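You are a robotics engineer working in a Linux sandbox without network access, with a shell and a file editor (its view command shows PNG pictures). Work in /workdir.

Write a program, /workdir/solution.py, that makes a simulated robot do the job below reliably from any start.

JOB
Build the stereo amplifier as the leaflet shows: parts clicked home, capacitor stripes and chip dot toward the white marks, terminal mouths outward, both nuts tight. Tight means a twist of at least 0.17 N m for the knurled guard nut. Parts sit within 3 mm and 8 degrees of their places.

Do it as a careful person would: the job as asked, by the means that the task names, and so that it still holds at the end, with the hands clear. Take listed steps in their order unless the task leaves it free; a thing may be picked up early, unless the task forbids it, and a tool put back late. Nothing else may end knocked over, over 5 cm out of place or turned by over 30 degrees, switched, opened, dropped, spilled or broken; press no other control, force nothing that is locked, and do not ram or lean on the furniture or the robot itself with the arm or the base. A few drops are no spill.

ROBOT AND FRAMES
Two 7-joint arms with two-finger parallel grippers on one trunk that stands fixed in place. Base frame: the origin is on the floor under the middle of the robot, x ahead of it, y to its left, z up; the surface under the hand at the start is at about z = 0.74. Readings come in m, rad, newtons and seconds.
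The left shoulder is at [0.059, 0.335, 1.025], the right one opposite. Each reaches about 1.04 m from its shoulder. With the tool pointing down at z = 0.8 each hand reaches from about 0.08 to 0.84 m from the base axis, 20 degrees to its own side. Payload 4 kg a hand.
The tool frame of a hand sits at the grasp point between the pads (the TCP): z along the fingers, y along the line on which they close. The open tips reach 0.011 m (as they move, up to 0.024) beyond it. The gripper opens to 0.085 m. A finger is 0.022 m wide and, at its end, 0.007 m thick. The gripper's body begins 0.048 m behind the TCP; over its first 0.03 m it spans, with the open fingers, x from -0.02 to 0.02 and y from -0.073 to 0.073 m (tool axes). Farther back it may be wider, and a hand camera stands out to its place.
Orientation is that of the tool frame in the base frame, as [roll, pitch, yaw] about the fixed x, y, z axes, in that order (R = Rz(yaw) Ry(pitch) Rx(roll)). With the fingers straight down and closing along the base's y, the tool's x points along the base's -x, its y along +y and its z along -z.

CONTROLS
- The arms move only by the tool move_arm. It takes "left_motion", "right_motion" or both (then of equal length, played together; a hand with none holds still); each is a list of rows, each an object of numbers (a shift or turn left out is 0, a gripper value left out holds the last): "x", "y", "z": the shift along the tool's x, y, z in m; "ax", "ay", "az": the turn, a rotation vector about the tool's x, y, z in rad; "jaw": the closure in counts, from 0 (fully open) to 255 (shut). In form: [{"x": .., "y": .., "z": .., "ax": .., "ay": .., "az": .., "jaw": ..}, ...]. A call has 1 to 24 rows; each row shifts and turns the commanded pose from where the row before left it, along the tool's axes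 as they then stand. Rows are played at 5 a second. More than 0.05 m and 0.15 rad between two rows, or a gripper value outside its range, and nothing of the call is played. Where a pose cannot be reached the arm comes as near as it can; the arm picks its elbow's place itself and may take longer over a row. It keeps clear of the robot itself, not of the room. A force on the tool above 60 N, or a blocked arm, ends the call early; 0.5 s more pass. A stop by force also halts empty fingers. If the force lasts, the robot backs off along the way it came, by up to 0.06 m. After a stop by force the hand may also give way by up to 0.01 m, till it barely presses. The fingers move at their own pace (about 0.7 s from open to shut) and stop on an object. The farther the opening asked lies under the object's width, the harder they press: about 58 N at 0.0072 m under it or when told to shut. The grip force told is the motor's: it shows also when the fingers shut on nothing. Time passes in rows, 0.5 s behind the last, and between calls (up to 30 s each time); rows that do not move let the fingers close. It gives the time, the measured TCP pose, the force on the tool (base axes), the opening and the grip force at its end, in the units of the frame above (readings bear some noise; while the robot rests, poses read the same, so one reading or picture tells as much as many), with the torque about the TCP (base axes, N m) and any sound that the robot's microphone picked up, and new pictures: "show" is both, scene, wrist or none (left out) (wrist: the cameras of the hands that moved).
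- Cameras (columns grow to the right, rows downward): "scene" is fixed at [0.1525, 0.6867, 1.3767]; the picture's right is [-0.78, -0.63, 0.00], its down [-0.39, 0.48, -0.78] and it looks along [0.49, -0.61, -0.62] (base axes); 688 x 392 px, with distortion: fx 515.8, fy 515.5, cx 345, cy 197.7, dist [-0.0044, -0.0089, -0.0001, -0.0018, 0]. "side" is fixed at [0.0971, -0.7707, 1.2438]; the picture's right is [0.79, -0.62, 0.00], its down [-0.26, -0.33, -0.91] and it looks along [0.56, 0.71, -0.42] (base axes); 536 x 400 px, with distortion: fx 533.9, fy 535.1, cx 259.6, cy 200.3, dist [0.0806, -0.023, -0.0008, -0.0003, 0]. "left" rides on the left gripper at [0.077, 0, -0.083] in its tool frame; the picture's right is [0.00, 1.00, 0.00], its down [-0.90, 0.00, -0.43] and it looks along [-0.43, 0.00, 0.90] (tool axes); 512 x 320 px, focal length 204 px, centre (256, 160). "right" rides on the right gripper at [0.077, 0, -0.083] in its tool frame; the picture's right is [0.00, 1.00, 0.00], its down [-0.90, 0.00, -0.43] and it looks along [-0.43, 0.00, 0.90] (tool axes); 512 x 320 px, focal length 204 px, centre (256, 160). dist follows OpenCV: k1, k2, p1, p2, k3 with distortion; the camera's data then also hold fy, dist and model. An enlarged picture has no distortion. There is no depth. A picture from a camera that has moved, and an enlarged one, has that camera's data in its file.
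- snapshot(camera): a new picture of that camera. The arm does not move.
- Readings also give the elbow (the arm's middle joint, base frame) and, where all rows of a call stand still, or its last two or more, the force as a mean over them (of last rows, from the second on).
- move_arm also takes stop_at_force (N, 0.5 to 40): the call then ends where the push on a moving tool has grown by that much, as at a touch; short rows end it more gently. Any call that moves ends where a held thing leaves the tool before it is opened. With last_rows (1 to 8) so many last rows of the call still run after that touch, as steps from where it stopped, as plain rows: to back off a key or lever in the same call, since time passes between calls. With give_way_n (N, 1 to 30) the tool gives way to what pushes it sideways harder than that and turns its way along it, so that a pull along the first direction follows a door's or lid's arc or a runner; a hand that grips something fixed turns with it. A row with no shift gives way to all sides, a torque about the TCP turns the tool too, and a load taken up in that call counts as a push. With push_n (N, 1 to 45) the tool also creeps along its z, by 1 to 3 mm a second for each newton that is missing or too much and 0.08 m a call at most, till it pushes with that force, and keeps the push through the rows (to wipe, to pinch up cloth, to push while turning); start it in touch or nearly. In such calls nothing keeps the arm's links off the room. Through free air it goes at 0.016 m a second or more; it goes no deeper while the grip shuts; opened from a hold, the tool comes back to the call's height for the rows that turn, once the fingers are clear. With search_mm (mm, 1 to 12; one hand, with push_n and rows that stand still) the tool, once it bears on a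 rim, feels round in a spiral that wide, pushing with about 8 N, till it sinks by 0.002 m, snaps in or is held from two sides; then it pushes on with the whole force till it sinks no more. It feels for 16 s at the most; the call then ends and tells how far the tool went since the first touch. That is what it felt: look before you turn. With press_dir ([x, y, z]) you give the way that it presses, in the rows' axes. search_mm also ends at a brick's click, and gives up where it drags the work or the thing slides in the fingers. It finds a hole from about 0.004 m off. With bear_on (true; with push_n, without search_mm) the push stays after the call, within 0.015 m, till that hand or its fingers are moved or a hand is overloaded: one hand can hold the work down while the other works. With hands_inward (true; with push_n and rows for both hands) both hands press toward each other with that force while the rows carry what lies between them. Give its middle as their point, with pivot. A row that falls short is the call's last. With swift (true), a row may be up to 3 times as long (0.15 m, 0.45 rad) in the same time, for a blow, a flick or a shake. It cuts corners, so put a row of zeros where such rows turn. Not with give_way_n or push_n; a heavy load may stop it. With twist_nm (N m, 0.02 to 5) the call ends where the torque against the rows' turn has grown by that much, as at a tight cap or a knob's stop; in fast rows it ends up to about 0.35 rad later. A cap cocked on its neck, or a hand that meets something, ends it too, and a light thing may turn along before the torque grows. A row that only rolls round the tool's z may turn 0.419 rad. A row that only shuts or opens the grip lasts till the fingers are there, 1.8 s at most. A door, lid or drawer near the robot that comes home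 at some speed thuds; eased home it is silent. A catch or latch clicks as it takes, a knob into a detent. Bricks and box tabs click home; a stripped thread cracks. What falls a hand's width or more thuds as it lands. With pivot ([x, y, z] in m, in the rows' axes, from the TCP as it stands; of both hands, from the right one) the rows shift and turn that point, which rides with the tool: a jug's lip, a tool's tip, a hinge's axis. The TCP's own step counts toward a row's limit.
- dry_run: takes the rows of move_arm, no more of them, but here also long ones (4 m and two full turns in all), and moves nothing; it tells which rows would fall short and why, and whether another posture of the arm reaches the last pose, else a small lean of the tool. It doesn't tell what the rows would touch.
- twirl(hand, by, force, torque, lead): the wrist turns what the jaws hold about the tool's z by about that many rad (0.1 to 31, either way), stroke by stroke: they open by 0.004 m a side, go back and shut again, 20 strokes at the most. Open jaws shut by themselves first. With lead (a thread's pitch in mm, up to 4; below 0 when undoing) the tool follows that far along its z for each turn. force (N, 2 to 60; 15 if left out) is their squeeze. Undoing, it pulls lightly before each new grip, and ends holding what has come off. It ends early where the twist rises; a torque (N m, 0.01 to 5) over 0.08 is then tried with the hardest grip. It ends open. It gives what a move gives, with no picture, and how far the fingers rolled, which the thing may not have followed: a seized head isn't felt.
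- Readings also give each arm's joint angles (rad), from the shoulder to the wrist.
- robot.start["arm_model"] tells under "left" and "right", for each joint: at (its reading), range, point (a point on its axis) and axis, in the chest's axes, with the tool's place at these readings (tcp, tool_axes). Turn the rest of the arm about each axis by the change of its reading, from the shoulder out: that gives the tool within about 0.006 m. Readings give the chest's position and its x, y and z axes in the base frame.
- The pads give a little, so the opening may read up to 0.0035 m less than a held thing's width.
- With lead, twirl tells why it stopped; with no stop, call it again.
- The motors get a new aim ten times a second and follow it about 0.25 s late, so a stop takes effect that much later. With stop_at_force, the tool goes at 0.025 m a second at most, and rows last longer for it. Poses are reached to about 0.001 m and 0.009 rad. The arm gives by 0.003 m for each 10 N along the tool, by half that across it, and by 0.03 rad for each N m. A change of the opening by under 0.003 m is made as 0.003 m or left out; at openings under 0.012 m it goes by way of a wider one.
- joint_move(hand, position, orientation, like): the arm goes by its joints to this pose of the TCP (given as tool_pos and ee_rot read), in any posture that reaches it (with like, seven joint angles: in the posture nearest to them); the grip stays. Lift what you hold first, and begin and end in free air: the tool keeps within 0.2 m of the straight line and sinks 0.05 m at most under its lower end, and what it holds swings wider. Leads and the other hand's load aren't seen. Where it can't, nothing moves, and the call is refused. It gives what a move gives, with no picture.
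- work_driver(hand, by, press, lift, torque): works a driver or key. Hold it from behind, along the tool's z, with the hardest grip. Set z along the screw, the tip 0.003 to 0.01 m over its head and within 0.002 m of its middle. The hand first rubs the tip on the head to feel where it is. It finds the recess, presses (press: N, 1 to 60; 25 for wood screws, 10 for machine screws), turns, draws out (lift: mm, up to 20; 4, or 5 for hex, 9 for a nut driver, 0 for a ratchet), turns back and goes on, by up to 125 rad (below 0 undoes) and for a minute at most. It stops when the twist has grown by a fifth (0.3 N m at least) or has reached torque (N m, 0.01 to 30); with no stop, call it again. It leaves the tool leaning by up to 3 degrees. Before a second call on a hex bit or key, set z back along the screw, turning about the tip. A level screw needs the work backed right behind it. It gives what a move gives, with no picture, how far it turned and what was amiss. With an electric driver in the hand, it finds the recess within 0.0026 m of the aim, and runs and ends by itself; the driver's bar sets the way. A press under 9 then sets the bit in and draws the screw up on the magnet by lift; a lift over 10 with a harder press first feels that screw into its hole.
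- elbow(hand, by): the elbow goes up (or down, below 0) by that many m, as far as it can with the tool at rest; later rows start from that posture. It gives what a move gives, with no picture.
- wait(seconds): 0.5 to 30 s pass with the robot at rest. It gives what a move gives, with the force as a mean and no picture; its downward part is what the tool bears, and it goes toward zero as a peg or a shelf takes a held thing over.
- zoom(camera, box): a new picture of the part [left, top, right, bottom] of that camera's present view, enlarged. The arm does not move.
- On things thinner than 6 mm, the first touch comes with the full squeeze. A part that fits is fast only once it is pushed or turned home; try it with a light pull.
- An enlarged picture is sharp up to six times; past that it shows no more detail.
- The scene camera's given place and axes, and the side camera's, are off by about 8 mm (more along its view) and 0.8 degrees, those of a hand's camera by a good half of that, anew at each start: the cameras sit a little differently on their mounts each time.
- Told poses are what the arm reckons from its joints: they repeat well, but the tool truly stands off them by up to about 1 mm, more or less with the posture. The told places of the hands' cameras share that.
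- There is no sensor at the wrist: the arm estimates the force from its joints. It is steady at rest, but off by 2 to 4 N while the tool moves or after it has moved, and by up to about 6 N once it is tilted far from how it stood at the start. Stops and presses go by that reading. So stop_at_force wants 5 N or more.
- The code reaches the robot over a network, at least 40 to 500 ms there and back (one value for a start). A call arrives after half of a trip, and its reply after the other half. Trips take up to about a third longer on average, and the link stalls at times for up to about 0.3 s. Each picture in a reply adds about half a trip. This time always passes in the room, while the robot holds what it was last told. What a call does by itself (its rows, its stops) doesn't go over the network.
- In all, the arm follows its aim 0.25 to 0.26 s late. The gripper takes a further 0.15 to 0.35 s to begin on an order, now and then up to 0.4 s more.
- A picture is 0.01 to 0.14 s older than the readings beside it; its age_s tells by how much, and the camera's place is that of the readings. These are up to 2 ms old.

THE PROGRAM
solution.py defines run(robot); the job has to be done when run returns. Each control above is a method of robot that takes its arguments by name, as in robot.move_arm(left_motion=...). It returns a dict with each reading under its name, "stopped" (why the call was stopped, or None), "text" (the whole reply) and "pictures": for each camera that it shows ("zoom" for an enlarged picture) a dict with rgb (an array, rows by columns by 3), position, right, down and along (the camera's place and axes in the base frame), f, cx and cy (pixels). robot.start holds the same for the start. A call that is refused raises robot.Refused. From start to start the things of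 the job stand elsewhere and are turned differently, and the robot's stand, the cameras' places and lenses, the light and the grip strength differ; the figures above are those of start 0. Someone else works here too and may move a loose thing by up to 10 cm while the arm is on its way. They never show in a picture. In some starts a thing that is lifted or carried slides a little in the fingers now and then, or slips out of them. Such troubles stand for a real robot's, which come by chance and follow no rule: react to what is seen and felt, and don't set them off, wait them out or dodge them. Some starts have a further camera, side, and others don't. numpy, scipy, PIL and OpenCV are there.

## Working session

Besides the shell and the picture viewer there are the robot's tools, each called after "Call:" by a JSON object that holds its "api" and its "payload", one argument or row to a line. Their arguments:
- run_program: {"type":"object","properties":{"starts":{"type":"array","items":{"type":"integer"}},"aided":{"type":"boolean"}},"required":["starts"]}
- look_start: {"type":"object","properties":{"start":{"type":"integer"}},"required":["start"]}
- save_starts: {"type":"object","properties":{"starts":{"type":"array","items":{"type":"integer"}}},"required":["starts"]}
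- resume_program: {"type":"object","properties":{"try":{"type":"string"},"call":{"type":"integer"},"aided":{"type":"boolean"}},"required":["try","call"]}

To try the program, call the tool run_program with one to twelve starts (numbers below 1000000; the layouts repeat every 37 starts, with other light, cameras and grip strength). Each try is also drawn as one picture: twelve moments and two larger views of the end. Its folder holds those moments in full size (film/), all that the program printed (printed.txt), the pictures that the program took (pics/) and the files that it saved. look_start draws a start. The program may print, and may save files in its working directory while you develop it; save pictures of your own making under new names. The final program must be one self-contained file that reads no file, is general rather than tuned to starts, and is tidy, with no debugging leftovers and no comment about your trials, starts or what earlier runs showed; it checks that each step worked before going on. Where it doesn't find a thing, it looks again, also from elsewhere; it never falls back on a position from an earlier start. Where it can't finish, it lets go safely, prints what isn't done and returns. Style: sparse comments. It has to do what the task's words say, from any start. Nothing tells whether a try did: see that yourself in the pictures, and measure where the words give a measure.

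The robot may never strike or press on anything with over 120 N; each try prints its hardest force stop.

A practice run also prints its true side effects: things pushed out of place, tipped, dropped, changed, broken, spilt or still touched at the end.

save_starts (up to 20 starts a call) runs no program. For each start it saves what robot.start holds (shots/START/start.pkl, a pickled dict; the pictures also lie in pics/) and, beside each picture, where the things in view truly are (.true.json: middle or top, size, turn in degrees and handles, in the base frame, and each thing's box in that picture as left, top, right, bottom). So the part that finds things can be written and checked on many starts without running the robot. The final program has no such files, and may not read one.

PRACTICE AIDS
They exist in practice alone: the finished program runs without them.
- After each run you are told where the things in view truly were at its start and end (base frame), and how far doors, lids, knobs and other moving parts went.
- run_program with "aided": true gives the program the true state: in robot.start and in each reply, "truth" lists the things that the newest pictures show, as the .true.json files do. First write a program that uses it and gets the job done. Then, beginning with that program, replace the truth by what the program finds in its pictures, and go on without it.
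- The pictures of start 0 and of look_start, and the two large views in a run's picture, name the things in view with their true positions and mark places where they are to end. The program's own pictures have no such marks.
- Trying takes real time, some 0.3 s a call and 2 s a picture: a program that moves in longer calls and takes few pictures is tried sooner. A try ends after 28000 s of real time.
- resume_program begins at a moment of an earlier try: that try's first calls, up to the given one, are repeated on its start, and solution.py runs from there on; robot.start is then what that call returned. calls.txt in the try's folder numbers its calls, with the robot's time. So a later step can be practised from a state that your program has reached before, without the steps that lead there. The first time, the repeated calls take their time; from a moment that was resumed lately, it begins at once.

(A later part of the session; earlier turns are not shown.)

Call:
{"api": "run_program", "payload": {
  "starts": [39,41,42,43,44,46,47,48,49,51,52,54]
}}

```text
start 39: the program ran to its end; ended at 2036 s after 1140 calls; force stops 0; side effects: none; picture: runs/021_start39/film.png
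truly, at the start (base frame, m): amplifier chassis middle [0.571, -0.05, 0.787], turned -90.0 degrees; spacer sleeve middle [0.417, -0.457, 0.761], turned -38.0 degrees; spacer sleeve middle [0.575, -0.264, 0.769], turned 65.0 degrees; heat sink middle [0.507, 0.308, 0.759], turned 134.0 degrees; guard plate middle [0.706, -0.05, 0.762], turned -90.0 degrees; amplifier chip middle [0.441, -0.161, 0.746], turned -42.0 degrees; relay middle [0.615, 0.382, 0.748], turned 108.0 degrees; blade fuse middle [0.471, 0.164, 0.746], turned -94.0 degrees; smoothing capacitor middle [0.536, 0.384, 0.751], turned -5.0 degrees; output choke middle [0.725, 0.173, 0.755], turned -161.0 degrees; terminal block middle [0.772, -0.341, 0.747], turned -8.0 degrees; small tone knob middle [0.711, -0.22, 0.756], turned -77.0 degrees; knurled guard nut middle [0.628, -0.388, 0.754], turned -105.0 degrees; smoothing capacitor middle [0.835, 0.272, 0.751], turned -141.0 degrees; output choke middle [0.586, 0.344, 0.748], turned -96.0 degrees; terminal block middle [0.607, -0.474, 0.747], turned -13.0 degrees
truly, at the end (base frame, m): amplifier chassis middle [0.571, -0.05, 0.787], turned -90.0 degrees; spacer sleeve middle [0.619, -0.192, 0.789], turned -80.0 degrees; spacer sleeve middle [0.619, 0.002, 0.789], turned 176.0 degrees; heat sink middle [0.619, -0.096, 0.794], turned 90.0 degrees; guard plate middle [0.619, -0.095, 0.812], turned -90.0 degrees; amplifier chip middle [0.619, -0.096, 0.777], turned -90.0 degrees; relay middle [0.571, -0.095, 0.778], turned -90.0 degrees; blade fuse middle [0.571, -0.011, 0.778], turned 90.0 degrees; smoothing capacitor middle [0.619, -0.157, 0.787], turned -90.0 degrees; output choke middle [0.571, -0.053, 0.777], turned -90.0 degrees; terminal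 block middle [0.571, -0.185, 0.779], turned -90.0 degrees; small tone knob middle [0.521, -0.021, 0.783], turned 17.0 degrees; knurled guard nut middle [0.619, -0.193, 0.821], turned -34.0 degrees; smoothing capacitor middle [0.619, -0.035, 0.787], turned -90.0 degrees; output choke middle [0.571, -0.137, 0.777], turned 90.0 degrees; terminal block middle [0.521, -0.185, 0.779], turned -90.0 degrees
doubts []

start 41: the program ran to its end; ended at 1912 s after 1134 calls; force stops 0; side effects: none; picture: runs/021_start41/film.png
truly, at the start (base frame, m): amplifier chassis middle [0.621, -0.05, 0.787], turned -90.0 degrees; spacer sleeve middle [0.528, -0.308, 0.769], turned -142.0 degrees; spacer sleeve middle [0.664, -0.371, 0.769], turned 128.0 degrees; heat sink middle [0.367, 0.105, 0.751], turned -43.0 degrees; guard plate middle [0.756, -0.05, 0.762], turned -90.0 degrees; amplifier chip middle [0.843, 0.256, 0.746], turned -60.0 degrees; relay middle [0.791, 0.186, 0.756], turned 20.0 degrees; blade fuse middle [0.753, 0.377, 0.743], turned -173.0 degrees; smoothing capacitor middle [0.672, 0.388, 0.751], turned -94.0 degrees; output choke middle [0.527, 0.299, 0.755], turned 134.0 degrees; terminal block middle [0.774, -0.433, 0.751], turned -90.0 degrees; small tone knob middle [0.628, -0.395, 0.756], turned 39.0 degrees; knurled guard nut middle [0.69, -0.431, 0.75], turned 12.0 degrees; smoothing capacitor middle [0.581, 0.401, 0.751], turned -170.0 degrees; output choke middle [0.473, 0.302, 0.747], turned 26.0 degrees; terminal block middle [0.756, -0.366, 0.755], turned 165.0 degrees
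truly, at the end (base frame, m): amplifier chassis middle [0.621, -0.05, 0.787], turned -90.0 degrees; spacer sleeve middle [0.669, 0.001, 0.789], turned 110.0 degrees; spacer sleeve middle [0.67, -0.193, 0.789], turned -175.0 degrees; heat sink middle [0.669, -0.096, 0.794], turned 90.0 degrees; guard plate middle [0.669, -0.095, 0.812], turned -90.0 degrees; amplifier chip middle [0.669, -0.096, 0.777], turned -90.0 degrees; relay middle [0.621, -0.095, 0.778], turned -90.0 degrees; blade fuse middle [0.621, -0.011, 0.778], turned 90.0 degrees; smoothing capacitor middle [0.669, -0.035, 0.787], turned -89.0 degrees; output choke middle [0.621, -0.053, 0.777], turned 180.0 degrees; terminal block middle [0.571, -0.185, 0.779], turned -90.0 degrees; small tone knob middle [0.571, -0.071, 0.783], turned 148.0 degrees; knurled guard nut middle [0.669, -0.193, 0.821], turned -52.0 degrees; smoothing capacitor middle [0.669, -0.157, 0.787], turned -90.0 degrees; output choke middle [0.621, -0.137, 0.777], turned -90.0 degrees; terminal block middle [0.621, -0.185, 0.779], turned -90.0 degrees
doubts []

start 42: the program ran to its end; ended at 2113 s after 1252 calls; force stops 0; side effects: none; picture: runs/021_start42/film.png
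truly, at the start (base frame, m): amplifier chassis middle [0.571, 0.15, 0.787], turned -90.0 degrees; spacer sleeve middle [0.356, -0.075, 0.761], turned 143.0 degrees; spacer sleeve middle [0.602, -0.242, 0.761], turned 104.0 degrees; heat sink middle [0.43, 0.58, 0.751], turned 50.0 degrees; guard plate middle [0.706, 0.15, 0.762], turned -90.0 degrees; amplifier chip middle [0.456, 0.108, 0.748], turned 121.0 degrees; relay middle [0.722, 0.511, 0.756], turned -81.0 degrees; blade fuse middle [0.638, 0.461, 0.751], turned -36.0 degrees; smoothing capacitor middle [0.654, 0.37, 0.759], turned -149.0 degrees; output choke middle [0.642, 0.555, 0.747], turned 116.0 degrees; terminal block middle [0.432, 0.01, 0.747], turned -58.0 degrees; small tone knob middle [0.722, -0.132, 0.756], turned -99.0 degrees; knurled guard nut middle [0.639, -0.341, 0.746], turned 14.0 degrees; smoothing capacitor middle [0.593, 0.534, 0.755], turned 124.0 degrees; output choke middle [0.506, 0.392, 0.755], turned -163.0 degrees; terminal block middle [0.605, -0.297, 0.747], turned 59.0 degrees
truly, at the end (base frame, m): amplifier chassis middle [0.57, 0.15, 0.787], turned -90.0 degrees; spacer sleeve middle [0.618, 0.201, 0.789], turned -163.0 degrees; spacer sleeve middle [0.618, 0.007, 0.789], turned -134.0 degrees; heat sink middle [0.618, 0.104, 0.794], turned 90.0 degrees; guard plate middle [0.617, 0.104, 0.812], turned 90.0 degrees; amplifier chip middle [0.618, 0.104, 0.777], turned -90.0 degrees; relay middle [0.57, 0.105, 0.778], turned -90.0 degrees; blade fuse middle [0.57, 0.189, 0.778], turned 89.0 degrees; smoothing capacitor middle [0.618, 0.165, 0.787], turned -90.0 degrees; output choke middle [0.57, 0.063, 0.777], turned -90.0 degrees; terminal block middle [0.57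, 0.015, 0.779], turned -90.0 degrees; small tone knob middle [0.52, 0.129, 0.783], turned -32.0 degrees; knurled guard nut middle [0.618, 0.007, 0.821], turned 40.0 degrees; smoothing capacitor middle [0.618, 0.043, 0.787], turned -89.0 degrees; output choke middle [0.57, 0.147, 0.777], turned 90.0 degrees; terminal block middle [0.52, 0.015, 0.779], turned -90.0 degrees
doubts []

start 43: the program ran to its end; ended at 2144 s after 1214 calls; force stops 1, the hardest at 60 N; side effects: none; picture: runs/021_start43/film.png
truly, at the start (base frame, m): amplifier chassis middle [0.621, 0.1, 0.787], turned -90.0 degrees; spacer sleeve middle [0.606, -0.124, 0.769], turned -54.0 degrees; spacer sleeve middle [0.507, -0.015, 0.761], turned -33.0 degrees; heat sink middle [0.473, 0.519, 0.751], turned 173.0 degrees; guard plate middle [0.756, 0.1, 0.762], turned -90.0 degrees; amplifier chip middle [0.617, 0.35, 0.754], turned -130.0 degrees; relay middle [0.922, 0.378, 0.748], turned 155.0 degrees; blade fuse middle [0.528, 0.318, 0.751], turned -6.0 degrees; smoothing capacitor middle [0.507, 0.253, 0.751], turned 0.0 degrees; output choke middle [0.683, 0.343, 0.755], turned 164.0 degrees; terminal block middle [0.664, -0.088, 0.755], turned -169.0 degrees; small tone knob middle [0.487, 0.045, 0.748], turned -42.0 degrees; knurled guard nut middle [0.652, -0.278, 0.75], turned -66.0 degrees; smoothing capacitor middle [0.674, 0.393, 0.759], turned -112.0 degrees; output choke middle [0.608, 0.518, 0.747], turned 11.0 degrees; terminal block middle [0.702, -0.326, 0.747], turned -54.0 degrees
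truly, at the end (base frame, m): amplifier chassis middle [0.621, 0.1, 0.787], turned -90.0 degrees; spacer sleeve middle [0.668, -0.043, 0.789], turned 124.0 degrees; spacer sleeve middle [0.669, 0.151, 0.789], turned 42.0 degrees; heat sink middle [0.669, 0.054, 0.794], turned 89.0 degrees; guard plate middle [0.668, 0.055, 0.812], turned -90.0 degrees; amplifier chip middle [0.669, 0.054, 0.777], turned -90.0 degrees; relay middle [0.621, 0.055, 0.778], turned 90.0 degrees; blade fuse middle [0.621, 0.14, 0.778], turned 90.0 degrees; smoothing capacitor middle [0.669, 0.115, 0.787], turned -90.0 degrees; output choke middle [0.621, 0.097, 0.777], turned -180.0 degrees; terminal block middle [0.621, -0.035, 0.779], turned -90.0 degrees; small tone knob middle [0.571, 0.129, 0.783], turned 158.0 degrees; knurled guard nut middle [0.669, -0.043, 0.821], turned -110.0 degrees; smoothing capacitor middle [0.669, -0.007, 0.787], turned -91.0 degrees; output choke middle [0.621, 0.013, 0.777], turned 180.0 degrees; terminal block middle [0.571, -0.035, 0.779], turned -90.0 degrees
doubts []

start 44: the program ran to its end; ended at 2537 s after 1387 calls; force stops 0; side effects: none; picture: runs/021_start44/film.png
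truly, at the start (base frame, m): amplifier chassis middle [0.621, 0.1, 0.787], turned -90.0 degrees; spacer sleeve middle [0.456, -0.061, 0.761], turned -29.0 degrees; spacer sleeve middle [0.49, 0.06, 0.761], turned 166.0 degrees; heat sink middle [0.479, 0.452, 0.751], turned -111.0 degrees; guard plate middle [0.756, 0.1, 0.762], turned -90.0 degrees; amplifier chip middle [0.79, 0.313, 0.754], turned 147.0 degrees; relay middle [0.865, 0.355, 0.748], turned -143.0 degrees; blade fuse middle [0.474, 0.165, 0.743], turned 56.0 degrees; smoothing capacitor middle [0.75, 0.359, 0.759], turned 97.0 degrees; output choke middle [0.83, 0.421, 0.747], turned 59.0 degrees; terminal block middle [0.639, -0.346, 0.747], turned -111.0 degrees; small tone knob middle [0.521, -0.281, 0.748], turned -17.0 degrees; knurled guard nut middle [0.574, -0.326, 0.746], turned 24.0 degrees; smoothing capacitor middle [0.732, 0.55, 0.751], turned -105.0 degrees; output choke middle [0.627, 0.292, 0.755], turned -167.0 degrees; terminal block middle [0.866, -0.148, 0.747], turned 153.0 degrees
truly, at the end (base frame, m): amplifier chassis middle [0.621, 0.108, 0.787], turned -90.0 degrees; spacer sleeve middle [0.668, -0.036, 0.789], turned -141.0 degrees; spacer sleeve middle [0.67, 0.159, 0.789], turned 158.0 degrees; heat sink middle [0.669, 0.062, 0.794], turned -90.0 degrees; guard plate middle [0.669, 0.062, 0.812], turned -90.0 degrees; amplifier chip middle [0.669, 0.062, 0.777], turned -90.0 degrees; relay middle [0.621, 0.063, 0.778], turned -90.0 degrees; blade fuse middle [0.621, 0.147, 0.778], turned 90.0 degrees; smoothing capacitor middle [0.669, 0.123, 0.787], turned -90.0 degrees; output choke middle [0.621, 0.021, 0.777], turned -1.0 degrees; terminal block middle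 [0.57, -0.027, 0.779], turned -90.0 degrees; small tone knob middle [0.571, 0.087, 0.783], turned 80.0 degrees; knurled guard nut middle [0.668, -0.035, 0.821], turned 54.0 degrees; smoothing capacitor middle [0.669, 0.001, 0.787], turned -89.0 degrees; output choke middle [0.621, 0.105, 0.777], turned 180.0 degrees; terminal block middle [0.62, -0.027, 0.779], turned -91.0 degrees
doubts []

start 46: the program ran to its end; ended at 2058 s after 1280 calls; force stops 0; side effects: none; picture: runs/021_start46/film.png
truly, at the start (base frame, m): amplifier chassis middle [0.571, 0.1, 0.787], turned -90.0 degrees; spacer sleeve middle [0.696, -0.033, 0.769], turned 7.0 degrees; spacer sleeve middle [0.641, -0.094, 0.769], turned -168.0 degrees; heat sink middle [0.525, 0.493, 0.756], turned -103.0 degrees; guard plate middle [0.706, 0.1, 0.762], turned -90.0 degrees; amplifier chip middle [0.587, 0.528, 0.746], turned -128.0 degrees; relay middle [0.765, 0.357, 0.749], turned 152.0 degrees; blade fuse middle [0.525, 0.392, 0.751], turned -20.0 degrees; smoothing capacitor middle [0.64, 0.423, 0.759], turned -158.0 degrees; output choke middle [0.429, 0.059, 0.747], turned -43.0 degrees; terminal block middle [0.731, -0.038, 0.755], turned -33.0 degrees; small tone knob middle [0.656, -0.301, 0.748], turned 41.0 degrees; knurled guard nut middle [0.7, -0.186, 0.754], turned 28.0 degrees; smoothing capacitor middle [0.757, 0.27, 0.754], turned -23.0 degrees; output choke middle [0.81, 0.388, 0.747], turned -141.0 degrees; terminal block middle [0.574, -0.13, 0.755], turned 177.0 degrees
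truly, at the end (base frame, m): amplifier chassis middle [0.571, 0.1, 0.787], turned -90.0 degrees; spacer sleeve middle [0.619, 0.151, 0.789], turned -27.0 degrees; spacer sleeve middle [0.619, -0.043, 0.789], turned 129.0 degrees; heat sink middle [0.619, 0.054, 0.794], turned 89.0 degrees; guard plate middle [0.618, 0.054, 0.812], turned -90.0 degrees; amplifier chip middle [0.619, 0.054, 0.777], turned -90.0 degrees; relay middle [0.571, 0.055, 0.778], turned 90.0 degrees; blade fuse middle [0.571, 0.139, 0.778], turned 90.0 degrees; smoothing capacitor middle [0.619, -0.007, 0.787], turned -89.0 degrees; output choke middle [0.571, 0.097, 0.777], turned -90.0 degrees; terminal block middle [0.571, -0.035, 0.779], turned -90.0 degrees; small tone knob middle [0.521, 0.079, 0.783], turned -168.0 degrees; knurled guard nut middle [0.619, -0.043, 0.821], turned -20.0 degrees; smoothing capacitor middle [0.619, 0.115, 0.787], turned -90.0 degrees; output choke middle [0.571, 0.013, 0.777], turned 180.0 degrees; terminal block middle [0.521, -0.035, 0.779], turned -90.0 degrees
doubts []

start 47: the program ran to its end; ended at 2118 s after 1215 calls; force stops 0; side effects: none; picture: runs/021_start47/film.png
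truly, at the start (base frame, m): amplifier chassis middle [0.571, 0.05, 0.787], turned -90.0 degrees; spacer sleeve middle [0.7, -0.107, 0.769], turned -92.0 degrees; spacer sleeve middle [0.64, -0.297, 0.769], turned -34.0 degrees; heat sink middle [0.833, 0.308, 0.751], turned 145.0 degrees; guard plate middle [0.706, 0.05, 0.762], turned -90.0 degrees; amplifier chip middle [0.569, 0.364, 0.754], turned -134.0 degrees; relay middle [0.515, 0.378, 0.756], turned 101.0 degrees; blade fuse middle [0.764, 0.097, 0.743], turned -87.0 degrees; smoothing capacitor middle [0.804, 0.381, 0.751], turned 74.0 degrees; output choke middle [0.614, 0.476, 0.747], turned -82.0 degrees; terminal block middle [0.677, -0.336, 0.747], turned -100.0 degrees; small tone knob middle [0.738, -0.3, 0.756], turned 24.0 degrees; knurled guard nut middle [0.713, -0.379, 0.746], turned 165.0 degrees; smoothing capacitor middle [0.731, 0.402, 0.759], turned 68.0 degrees; output choke middle [0.406, 0.353, 0.747], turned 109.0 degrees; terminal block middle [0.556, -0.139, 0.755], turned 149.0 degrees
truly, at the end (base frame, m): amplifier chassis middle [0.571, 0.05, 0.787], turned -90.0 degrees; spacer sleeve middle [0.619, 0.101, 0.789], turned -31.0 degrees; spacer sleeve middle [0.619, -0.093, 0.789], turned 111.0 degrees; heat sink middle [0.619, 0.004, 0.794], turned 90.0 degrees; guard plate middle [0.619, 0.004, 0.812], turned -90.0 degrees; amplifier chip middle [0.619, 0.004, 0.777], turned -90.0 degrees; relay middle [0.571, 0.005, 0.778], turned 90.0 degrees; blade fuse middle [0.571, 0.09, 0.778], turned 90.0 degrees; smoothing capacitor middle [0.619, -0.057, 0.787], turned -90.0 degrees; output choke middle [0.571, -0.037, 0.777], turned -180.0 degrees; terminal block middle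 [0.521, -0.085, 0.779], turned -90.0 degrees; small tone knob middle [0.521, 0.029, 0.783], turned 79.0 degrees; knurled guard nut middle [0.619, -0.093, 0.821], turned -79.0 degrees; smoothing capacitor middle [0.619, 0.065, 0.787], turned -90.0 degrees; output choke middle [0.571, 0.047, 0.777], turned 90.0 degrees; terminal block middle [0.571, -0.085, 0.779], turned -90.0 degrees
doubts []

start 48: the program ran to its end; ended at 2094 s after 1190 calls; force stops 0; side effects: none; picture: runs/021_start48/film.png
truly, at the start (base frame, m): amplifier chassis middle [0.571, 0.15, 0.787], turned -90.0 degrees; spacer sleeve middle [0.449, 0.109, 0.761], turned 163.0 degrees; spacer sleeve middle [0.801, -0.18, 0.761], turned -148.0 degrees; heat sink middle [0.707, 0.372, 0.759], turned -122.0 degrees; guard plate middle [0.706, 0.15, 0.762], turned -90.0 degrees; amplifier chip middle [0.324, 0.313, 0.746], turned 39.0 degrees; relay middle [0.621, 0.473, 0.756], turned -31.0 degrees; blade fuse middle [0.473, 0.516, 0.749], turned -125.0 degrees; smoothing capacitor middle [0.535, 0.56, 0.751], turned 0.0 degrees; output choke middle [0.421, 0.209, 0.747], turned -153.0 degrees; terminal block middle [0.384, -0.153, 0.747], turned 159.0 degrees; small tone knob middle [0.786, -0.142, 0.748], turned -22.0 degrees; knurled guard nut middle [0.555, -0.052, 0.754], turned 134.0 degrees; smoothing capacitor middle [0.656, 0.57, 0.751], turned 47.0 degrees; output choke middle [0.825, 0.515, 0.747], turned -35.0 degrees; terminal block middle [0.796, -0.275, 0.747], turned -134.0 degrees
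truly, at the end (base frame, m): amplifier chassis middle [0.571, 0.15, 0.787], turned -90.0 degrees; spacer sleeve middle [0.619, 0.201, 0.789], turned -82.0 degrees; spacer sleeve middle [0.619, 0.007, 0.789], turned -69.0 degrees; heat sink middle [0.619, 0.104, 0.794], turned 90.0 degrees; guard plate middle [0.618, 0.104, 0.812], turned -90.0 degrees; amplifier chip middle [0.619, 0.104, 0.777], turned -90.0 degrees; relay middle [0.571, 0.105, 0.778], turned 89.0 degrees; blade fuse middle [0.571, 0.189, 0.778], turned 90.0 degrees; smoothing capacitor middle [0.619, 0.165, 0.787], turned -90.0 degrees; output choke middle [0.571, 0.147, 0.777], turned -90.0 degrees; terminal block middle [0.57, 0.015, 0.779], turned -90.0 degrees; small tone knob middle [0.521, 0.179, 0.783], turned 60.0 degrees; knurled guard nut middle [0.619, 0.201, 0.821], turned 18.0 degrees; smoothing capacitor middle [0.619, 0.043, 0.787], turned -90.0 degrees; output choke middle [0.571, 0.063, 0.777], turned 180.0 degrees; terminal block middle [0.521, 0.015, 0.779], turned -90.0 degrees
doubts []

start 49: the program ran to its end; ended at 1764 s after 1037 calls; force stops 0; side effects: none; picture: runs/021_start49/film.png
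truly, at the start (base frame, m): amplifier chassis middle [0.571, 0.15, 0.787], turned -90.0 degrees; spacer sleeve middle [0.559, -0.105, 0.769], turned -116.0 degrees; spacer sleeve middle [0.637, -0.128, 0.769], turned 64.0 degrees; heat sink middle [0.738, 0.485, 0.759], turned -42.0 degrees; guard plate middle [0.706, 0.15, 0.762], turned -90.0 degrees; amplifier chip middle [0.775, 0.567, 0.746], turned 35.0 degrees; relay middle [0.421, 0.348, 0.748], turned 61.0 degrees; blade fuse middle [0.678, 0.39, 0.751], turned 10.0 degrees; smoothing capacitor middle [0.702, 0.329, 0.759], turned -83.0 degrees; output choke middle [0.662, 0.558, 0.747], turned -37.0 degrees; terminal block middle [0.58, -0.043, 0.755], turned -31.0 degrees; small tone knob middle [0.792, -0.143, 0.748], turned 35.0 degrees; knurled guard nut middle [0.86, -0.119, 0.746], turned -145.0 degrees; smoothing capacitor middle [0.508, 0.535, 0.751], turned -16.0 degrees; output choke middle [0.604, 0.607, 0.747], turned 172.0 degrees; terminal block middle [0.69, -0.148, 0.755], turned 28.0 degrees
truly, at the end (base frame, m): amplifier chassis middle [0.571, 0.15, 0.787], turned -90.0 degrees; spacer sleeve middle [0.619, 0.201, 0.789], turned -23.0 degrees; spacer sleeve middle [0.619, 0.007, 0.789], turned 118.0 degrees; heat sink middle [0.619, 0.105, 0.794], turned -91.0 degrees; guard plate middle [0.619, 0.104, 0.812], turned -90.0 degrees; amplifier chip middle [0.619, 0.104, 0.776], turned -90.0 degrees; relay middle [0.571, 0.105, 0.778], turned -90.0 degrees; blade fuse middle [0.571, 0.189, 0.778], turned 89.0 degrees; smoothing capacitor middle [0.619, 0.165, 0.787], turned -90.0 degrees; output choke middle [0.571, 0.147, 0.777], turned 180.0 degrees; terminal block middle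 [0.571, 0.015, 0.779], turned -89.0 degrees; small tone knob middle [0.521, 0.129, 0.783], turned 144.0 degrees; knurled guard nut middle [0.619, 0.007, 0.821], turned -1.0 degrees; smoothing capacitor middle [0.619, 0.043, 0.787], turned -90.0 degrees; output choke middle [0.571, 0.063, 0.777], turned 0.0 degrees; terminal block middle [0.521, 0.015, 0.779], turned -90.0 degrees
doubts []

start 51: the program ran to its end; ended at 1844 s after 1124 calls; force stops 0; side effects: none; picture: runs/021_start51/film.png
truly, at the start (base frame, m): amplifier chassis middle [0.621, 0.1, 0.787], turned -90.0 degrees; spacer sleeve middle [0.848, -0.203, 0.761], turned -118.0 degrees; spacer sleeve middle [0.781, -0.31, 0.761], turned -134.0 degrees; heat sink middle [0.648, 0.361, 0.759], turned -17.0 degrees; guard plate middle [0.756, 0.1, 0.762], turned -90.0 degrees; amplifier chip middle [0.791, 0.407, 0.754], turned 0.0 degrees; relay middle [0.712, 0.307, 0.756], turned 10.0 degrees; blade fuse middle [0.579, 0.318, 0.751], turned 47.0 degrees; smoothing capacitor middle [0.766, 0.29, 0.759], turned 143.0 degrees; output choke middle [0.732, 0.423, 0.755], turned -162.0 degrees; terminal block middle [0.526, -0.171, 0.755], turned -177.0 degrees; small tone knob middle [0.768, -0.184, 0.756], turned -51.0 degrees; knurled guard nut middle [0.667, -0.281, 0.75], turned 2.0 degrees; smoothing capacitor middle [0.521, 0.516, 0.751], turned -15.0 degrees; output choke middle [0.651, 0.538, 0.747], turned 110.0 degrees; terminal block middle [0.625, -0.13, 0.755], turned 117.0 degrees
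truly, at the end (base frame, m): amplifier chassis middle [0.621, 0.1, 0.787], turned -90.0 degrees; spacer sleeve middle [0.669, 0.151, 0.789], turned -82.0 degrees; spacer sleeve middle [0.669, -0.043, 0.789], turned -165.0 degrees; heat sink middle [0.67, 0.054, 0.794], turned -90.0 degrees; guard plate middle [0.669, 0.055, 0.812], turned -90.0 degrees; amplifier chip middle [0.669, 0.054, 0.777], turned -90.0 degrees; relay middle [0.621, 0.055, 0.778], turned 90.0 degrees; blade fuse middle [0.621, 0.139, 0.778], turned 90.0 degrees; smoothing capacitor middle [0.669, 0.115, 0.787], turned -91.0 degrees; output choke middle [0.621, 0.097, 0.777], turned -180.0 degrees; terminal block middle [0.571, -0.035, 0.779], turned -91.0 degrees; small tone knob middle [0.571, 0.079, 0.783], turned 21.0 degrees; knurled guard nut middle [0.669, -0.043, 0.821], turned 41.0 degrees; smoothing capacitor middle [0.669, -0.007, 0.787], turned -90.0 degrees; output choke middle [0.621, 0.013, 0.777], turned 90.0 degrees; terminal block middle [0.621, -0.035, 0.779], turned -90.0 degrees
doubts []

start 52: the program ran to its end; ended at 2516 s after 1571 calls; force stops 0; side effects: none; picture: runs/021_start52/film.png
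truly, at the start (base frame, m): amplifier chassis middle [0.571, -0.05, 0.787], turned -90.0 degrees; spacer sleeve middle [0.613, -0.282, 0.769], turned -157.0 degrees; spacer sleeve middle [0.594, -0.483, 0.761], turned -115.0 degrees; heat sink middle [0.686, 0.183, 0.759], turned -20.0 degrees; guard plate middle [0.706, -0.05, 0.762], turned -90.0 degrees; amplifier chip middle [0.701, 0.087, 0.754], turned 94.0 degrees; relay middle [0.466, 0.165, 0.752], turned 34.0 degrees; blade fuse middle [0.64, 0.317, 0.751], turned -132.0 degrees; smoothing capacitor middle [0.68, 0.374, 0.751], turned 5.0 degrees; output choke middle [0.626, 0.266, 0.755], turned 89.0 degrees; terminal block middle [0.778, -0.343, 0.747], turned -85.0 degrees; small tone knob middle [0.575, -0.331, 0.756], turned 171.0 degrees; knurled guard nut middle [0.454, -0.334, 0.746], turned 1.0 degrees; smoothing capacitor middle [0.5, 0.402, 0.751], turned -139.0 degrees; output choke middle [0.597, 0.365, 0.747], turned -64.0 degrees; terminal block middle [0.656, -0.48, 0.747], turned -96.0 degrees
truly, at the end (base frame, m): amplifier chassis middle [0.565, -0.051, 0.787], turned -92.0 degrees; spacer sleeve middle [0.615, -0.002, 0.789], turned -101.0 degrees; spacer sleeve middle [0.608, -0.196, 0.789], turned -6.0 degrees; heat sink middle [0.611, -0.099, 0.794], turned -92.0 degrees; guard plate middle [0.611, -0.1, 0.812], turned -92.0 degrees; amplifier chip middle [0.612, -0.099, 0.777], turned -92.0 degrees; relay middle [0.564, -0.096, 0.778], turned 88.0 degrees; blade fuse middle [0.567, -0.012, 0.778], turned 87.0 degrees; smoothing capacitor middle [0.614, -0.038, 0.787], turned -92.0 degrees; output choke middle [0.565, -0.054, 0.777], turned -92.0 degrees; terminal block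 middle [0.56, -0.186, 0.779], turned -92.0 degrees; small tone knob middle [0.515, -0.07, 0.783], turned 40.0 degrees; knurled guard nut middle [0.608, -0.196, 0.821], turned -83.0 degrees; smoothing capacitor middle [0.609, -0.16, 0.787], turned -92.0 degrees; output choke middle [0.562, -0.138, 0.777], turned -92.0 degrees; terminal block middle [0.51, -0.184, 0.779], turned -91.0 degrees
doubts []

start 54: the program ran to its end; ended at 1928 s after 1378 calls; force stops 0; side effects: none; picture: runs/021_start54/film.png
truly, at the start (base frame, m): amplifier chassis middle [0.571, 0.0, 0.787], turned -90.0 degrees; spacer sleeve middle [0.581, -0.336, 0.769], turned 174.0 degrees; spacer sleeve middle [0.554, -0.294, 0.769], turned -176.0 degrees; heat sink middle [0.459, 0.245, 0.756], turned -66.0 degrees; guard plate middle [0.706, 0.0, 0.762], turned -90.0 degrees; amplifier chip middle [0.52, 0.352, 0.754], turned -151.0 degrees; relay middle [0.735, 0.321, 0.756], turned -103.0 degrees; blade fuse middle [0.454, 0.402, 0.743], turned -163.0 degrees; smoothing capacitor middle [0.739, 0.187, 0.759], turned -118.0 degrees; output choke middle [0.537, 0.184, 0.755], turned 174.0 degrees; terminal block middle [0.499, -0.22, 0.755], turned -174.0 degrees; small tone knob middle [0.405, -0.15, 0.748], turned 112.0 degrees; knurled guard nut middle [0.772, -0.257, 0.746], turned 169.0 degrees; smoothing capacitor middle [0.514, 0.227, 0.759], turned 82.0 degrees; output choke middle [0.739, 0.411, 0.747], turned 79.0 degrees; terminal block middle [0.692, -0.15, 0.755], turned -122.0 degrees
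truly, at the end (base frame, m): amplifier chassis middle [0.571, 0.0, 0.787], turned -90.0 degrees; spacer sleeve middle [0.581, -0.336, 0.769], turned 174.0 degrees; spacer sleeve middle [0.554, -0.294, 0.769], turned -176.0 degrees; heat sink middle [0.459, 0.245, 0.756], turned -66.0 degrees; guard plate middle [0.706, 0.0, 0.762], turned -90.0 degrees; amplifier chip middle [0.52, 0.352, 0.754], turned -151.0 degrees; relay middle [0.735, 0.321, 0.756], turned -103.0 degrees; blade fuse middle [0.454, 0.402, 0.743], turned -163.0 degrees; smoothing capacitor middle [0.739, 0.187, 0.759], turned -118.0 degrees; output choke middle [0.537, 0.184, 0.755], turned 174.0 degrees; terminal block middle [0.499, -0.22, 0.755], turned -174.0 degrees; small tone knob middle [0.405, -0.15, 0.748], turned 112.0 degrees; knurled guard nut middle [0.772, -0.257, 0.746], turned 169.0 degrees; smoothing capacitor middle [0.514, 0.227, 0.759], turned 82.0 degrees; output choke middle [0.739, 0.411, 0.747], turned 79.0 degrees; terminal block middle [0.666, -0.183, 0.755], turned -121.0 degrees
File "solution.py", line 2331, in build_in
    raise Stuck(f"the {kind.name} couldn't be put in: {trouble}")
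<run_path>.Stuck: the relay couldn't be put in: the fingers met something beside the relay

doubts []
```

```bash
cd /workdir; ls runs | tail -20; cat runs/021_start54/log.txt | head -80
```

```text
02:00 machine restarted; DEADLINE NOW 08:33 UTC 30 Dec
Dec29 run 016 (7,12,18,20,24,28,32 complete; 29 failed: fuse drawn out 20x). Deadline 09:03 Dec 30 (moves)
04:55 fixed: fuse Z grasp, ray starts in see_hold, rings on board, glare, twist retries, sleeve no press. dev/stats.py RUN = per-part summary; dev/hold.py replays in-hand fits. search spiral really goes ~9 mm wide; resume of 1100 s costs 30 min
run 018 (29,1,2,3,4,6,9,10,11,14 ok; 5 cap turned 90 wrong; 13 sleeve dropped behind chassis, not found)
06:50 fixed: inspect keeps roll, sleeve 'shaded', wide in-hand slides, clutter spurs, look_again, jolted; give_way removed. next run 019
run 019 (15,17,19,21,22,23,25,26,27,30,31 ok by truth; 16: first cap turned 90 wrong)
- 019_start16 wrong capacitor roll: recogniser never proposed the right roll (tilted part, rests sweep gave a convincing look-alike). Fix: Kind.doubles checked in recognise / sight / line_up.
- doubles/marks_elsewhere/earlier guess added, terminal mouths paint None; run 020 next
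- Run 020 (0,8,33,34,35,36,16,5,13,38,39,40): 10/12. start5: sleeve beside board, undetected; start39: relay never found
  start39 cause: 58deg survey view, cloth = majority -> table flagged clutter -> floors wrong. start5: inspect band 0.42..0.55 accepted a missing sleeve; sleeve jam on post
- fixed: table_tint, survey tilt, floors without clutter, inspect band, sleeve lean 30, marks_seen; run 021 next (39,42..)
020_start34
020_start35
020_start36
020_start38
020_start39
020_start40
020_start5
020_start8
021_start39
021_start41
021_start42
021_start43
021_start44
021_start46
021_start47
021_start48
021_start49
021_start51
021_start52
021_start54
[16] cal left 0 0.79
[19] cal left 0 0.78
[23] cal left 90 0.81
[27] cal left 180 0.83
[27] mount 0.73 [ 1.5  0.3 10.8 -0.3  0.2 -0.1] board [  6.6   1.5 -12.4   0.    0.1   0.1] [-0.2  0.3  0.3 -0.7  1.6  0.1  0.1  0.  -0.3  1.2 -0.4  0.3 -0.2  0.4 -0.6 -0.5 -0.8 -0.3  0.2 -0.9  0.6  0.4  1.3 -0.2  0.  -0.4 -0.   0.  -0.3 -0.2  0.8 -0.1]
[42] cal right 0 0.78
[46] cal right 0 0.79
[50] cal right 90 0.81
[53] cal right 180 0.81
[54] mount 0.96 [-0.7  5.2  3.6  0.4  0.4 -0.1] board [ 6.2  2.  -1.  -0.   0.1  0.1] [ 0.2  0.2  0.7 -1.   1.8 -0.3  0.4 -0.3 -0.1  0.9  0.6  0.4  0.1  0.1 -0.6 -0.9 -0.6  0.1 -1.1  0.   0.1  0.5 -0.2 -0.2  0.4 -0.   0.   0.   0.  -0.1  0.9  0.2]
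[54] leaflet 0.89 [212.6  62.8 -26.   -0.    0.    2. ]
[62] orange [135.7  46.8 -10. ] [ 48.8 221.2]
[70] plate 0.82 [135.1  46.2  -7.2  -0.2  -0.9  -0. ] ['plate_001', 'plate_002']
[70] search ['relay', 'fuse', 'chip', 'terminal', 'choke', 'capacitor', 'heat sink', 'sleeve', 'nut', 'volume knob', 'tone knob'] None
[74] sv [ 0.  -0.2 -0. ] 0.97 sv_001
[77] sv [-0.2 -0.1 -0. ] 0.85 sv_002
[82] sv [ 0.1 -0.4 -0. ] 0.75 sv_003
[86] sv [ 0.3 -0.2 -0. ] 0.49 sv_004
[90] sv [-0.  -0.5 -0. ] 0.23 sv_005
[94] sv [-0.2 -0.4 -0. ] 0.18 sv_006
[98] sv [-0.3 -0.  -0. ] 0.11 sv_007
[102] sv [ 0.2 -0.  -0. ] 0.09 sv_008
[106] sv [ 0.1  0.3 -0. ] 0.95 sv_009
[109] sv [-0.2  0.3 -0. ] 0.91 sv_010
[114] sv [-0.1  0.5 -0. ] 0.57 sv_011
[122] sv [ 0.2  0.5 -0. ] 0.36 sv_012
[127] sv [-0.3  0.2 -0. ] 0.12 sv_013
[132] sv [ 0.3  0.3 -0. ] 0.09 sv_014
[137] sv [ 0.1  0.5 -0. ] 0.04 sv_015
[141] sv [ 0.2  0.1 -0. ] 0.05 sv_016
[150] exam [172.8 234.6 -16. ] close_001 capacitor 0.75 103.05 39.39
[176] exam [169.  233.4  -9.4] close_002 capacitor 0.72 75.92 35.64
[188] exam [172.6 365.1 -16. ] close_003 relay 0.94 107.08 64.89
[188] UNWIND left [ 0.2  1.2  0.8  0.8 -0.8  1.4 -1.5] -0.73
[198] unwound [-0.5  0.2 -0.7  1.7  0.1  1.3  1.4] 0.18 0.33
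[206] exam [165.3 366.5 -11.7] close_004 relay 0.91 98.63 63.94
[211] exam [173.4 455.8 -16. ] close_005 choke 0.89 55.39 33.75
[220] exam [168.1 456.4 -20. ] close_006 choke 0.82 50.67 35.92
[225] exam [-49.  397.3 -16. ] close_007 chip 0.91 137.54 92.26
[235] exam [-50.6 397.5 -13.1] close_008 chip 0.86 132.67 100.46
[239] exam [-110.4  290.8  -16. ] close_009 heat sink 0.91 228.33 217.25
[249] exam [-111.5  290.8  -12. ] close_010 heat sink 0.91 242.69 242.69
[255] exam [-51.7 272.6 -16. ] close_011 capacitor 0.82 65.26 21.53
[262] exam [-56.9 272.4  -8.9] close_012 capacitor 0.83 92.35 44.32
[266] exam [-32.7 230.7 -16. ] close_013 choke 0.90 58.80 32.40
[272] exam [-34.1 230.1 -12.3] close_014 choke 0.89 62.11 55.83
[277] exam [-118.4  448.   -16. ] close_015 fuse 0.88 63.83 33.46
[282] exam [-117.4  446.1  -26.8] close_016 fuse 0.88 61.55 32.06
[288] exam [-165.7 -104.2  -16. ] close_017 tone knob 0.82 62.67 32.70
[295] exam [-166.7 -102.9  -19. ] close_018 tone knob 0.84 66.27 38.80
[299] exam [ -70.7 -174.2  -16. ] close_019 terminal 0.94 123.34 112.37
[306] exam [ -72.7 -176.8  -12.1] close_020 terminal 0.86 103.90 103.84
[310] exam [ -16.3 -251.1  -16. ] close_021 sleeve 0.60 50.71 39.85
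[318] exam [ -16.3 -251.1  -16. ] close_022 sleeve 0.78 59.22 48.15
[323] exam [  13.3 -296.2  -16. ] close_023 sleeve 0.50 22.00 20.95
[336] exam [  13.3 -296.2  -16. ] close_024 sleeve 0.66 46.48 14.18
[343] exam [  13.3 -296.2  -16. ] close_025 sleeve 0.70 54.40 31.78
[344] UNWIND right [ 0.5  1.   1.1  1.6 -0.9  1.2 -1. ] -0.88
[352] unwound [-0.5  0.2 -0.7  1.7  0.1  1.3  1.4] 0.18 0.33
[360] exam [  24.1 -364.1  -16. ] close_026 volume knob 0.73 80.66 48.66
[366] exam [  20.3 -360.8  -19.2] close_027 volume knob 0.78 87.46 68.02
[369] exam [ 158.2 -342.3  -16. ] close_028 tone knob 0.75 34.69 17.99
[379] exam [ 157.  -341.1  -18.2] close_029 tone knob 0.66 30.44 18.47
[382] exam [ 204.  -212.1  -16. ] close_030 nut 0.82 40.09 26.63
[389] exam [ 200.9 -210.5  -20.6] close_031 nut 0.78 36.28 26.10
[393] exam [ 124.2 -104.2  -16. ] close_032 terminal 0.29 -2.50 -2.50
[400] exam [ 124.2 -104.2  -16. ] close_033 terminal 0.18 -29.26 -29.26
[403] exam [ 113.9 -168.6  -16. ] close_034 nut 0.81 33.59 15.88
[409] exam [ 110.9 -168.5  -12.6] close_035 nut 0.81 36.50 36.50
[414] exam [120.9 340.4 -16. ] close_036 terminal 0.15 -11.43 -11.43
[424] exam [120.9 340.4 -16. ] close_037 terminal 0.13 -12.94 -12.94
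[428] exam [ 27.2 448.4 -16. ] close_038 None 0 -1 []
[433] exam [ 27.2 448.4 -16. ] close_039 None 0 -1 []
[437] exam [-114.  200.  -16.] close_040 terminal 0.24 -71.04 -71.04
[442] exam [-114.  200.  -16.] close_041 terminal 0.22 -73.23 -73.23
[450] exam [201.8 622.8 -16. ] close_042 None 0 -1 []
[455] exam [201.8 622.8 -16. ] close_043 None 0 -1 []
[460] exam [ 91.8 712.  -16. ] close_044 None 0 -1 []
[468] exam [ 91.8 712.  -16. ] close_045 None 0 -1 []
[476] exam [-123.3 -467.5  -16. ] close_046 None 0 -1 []
```

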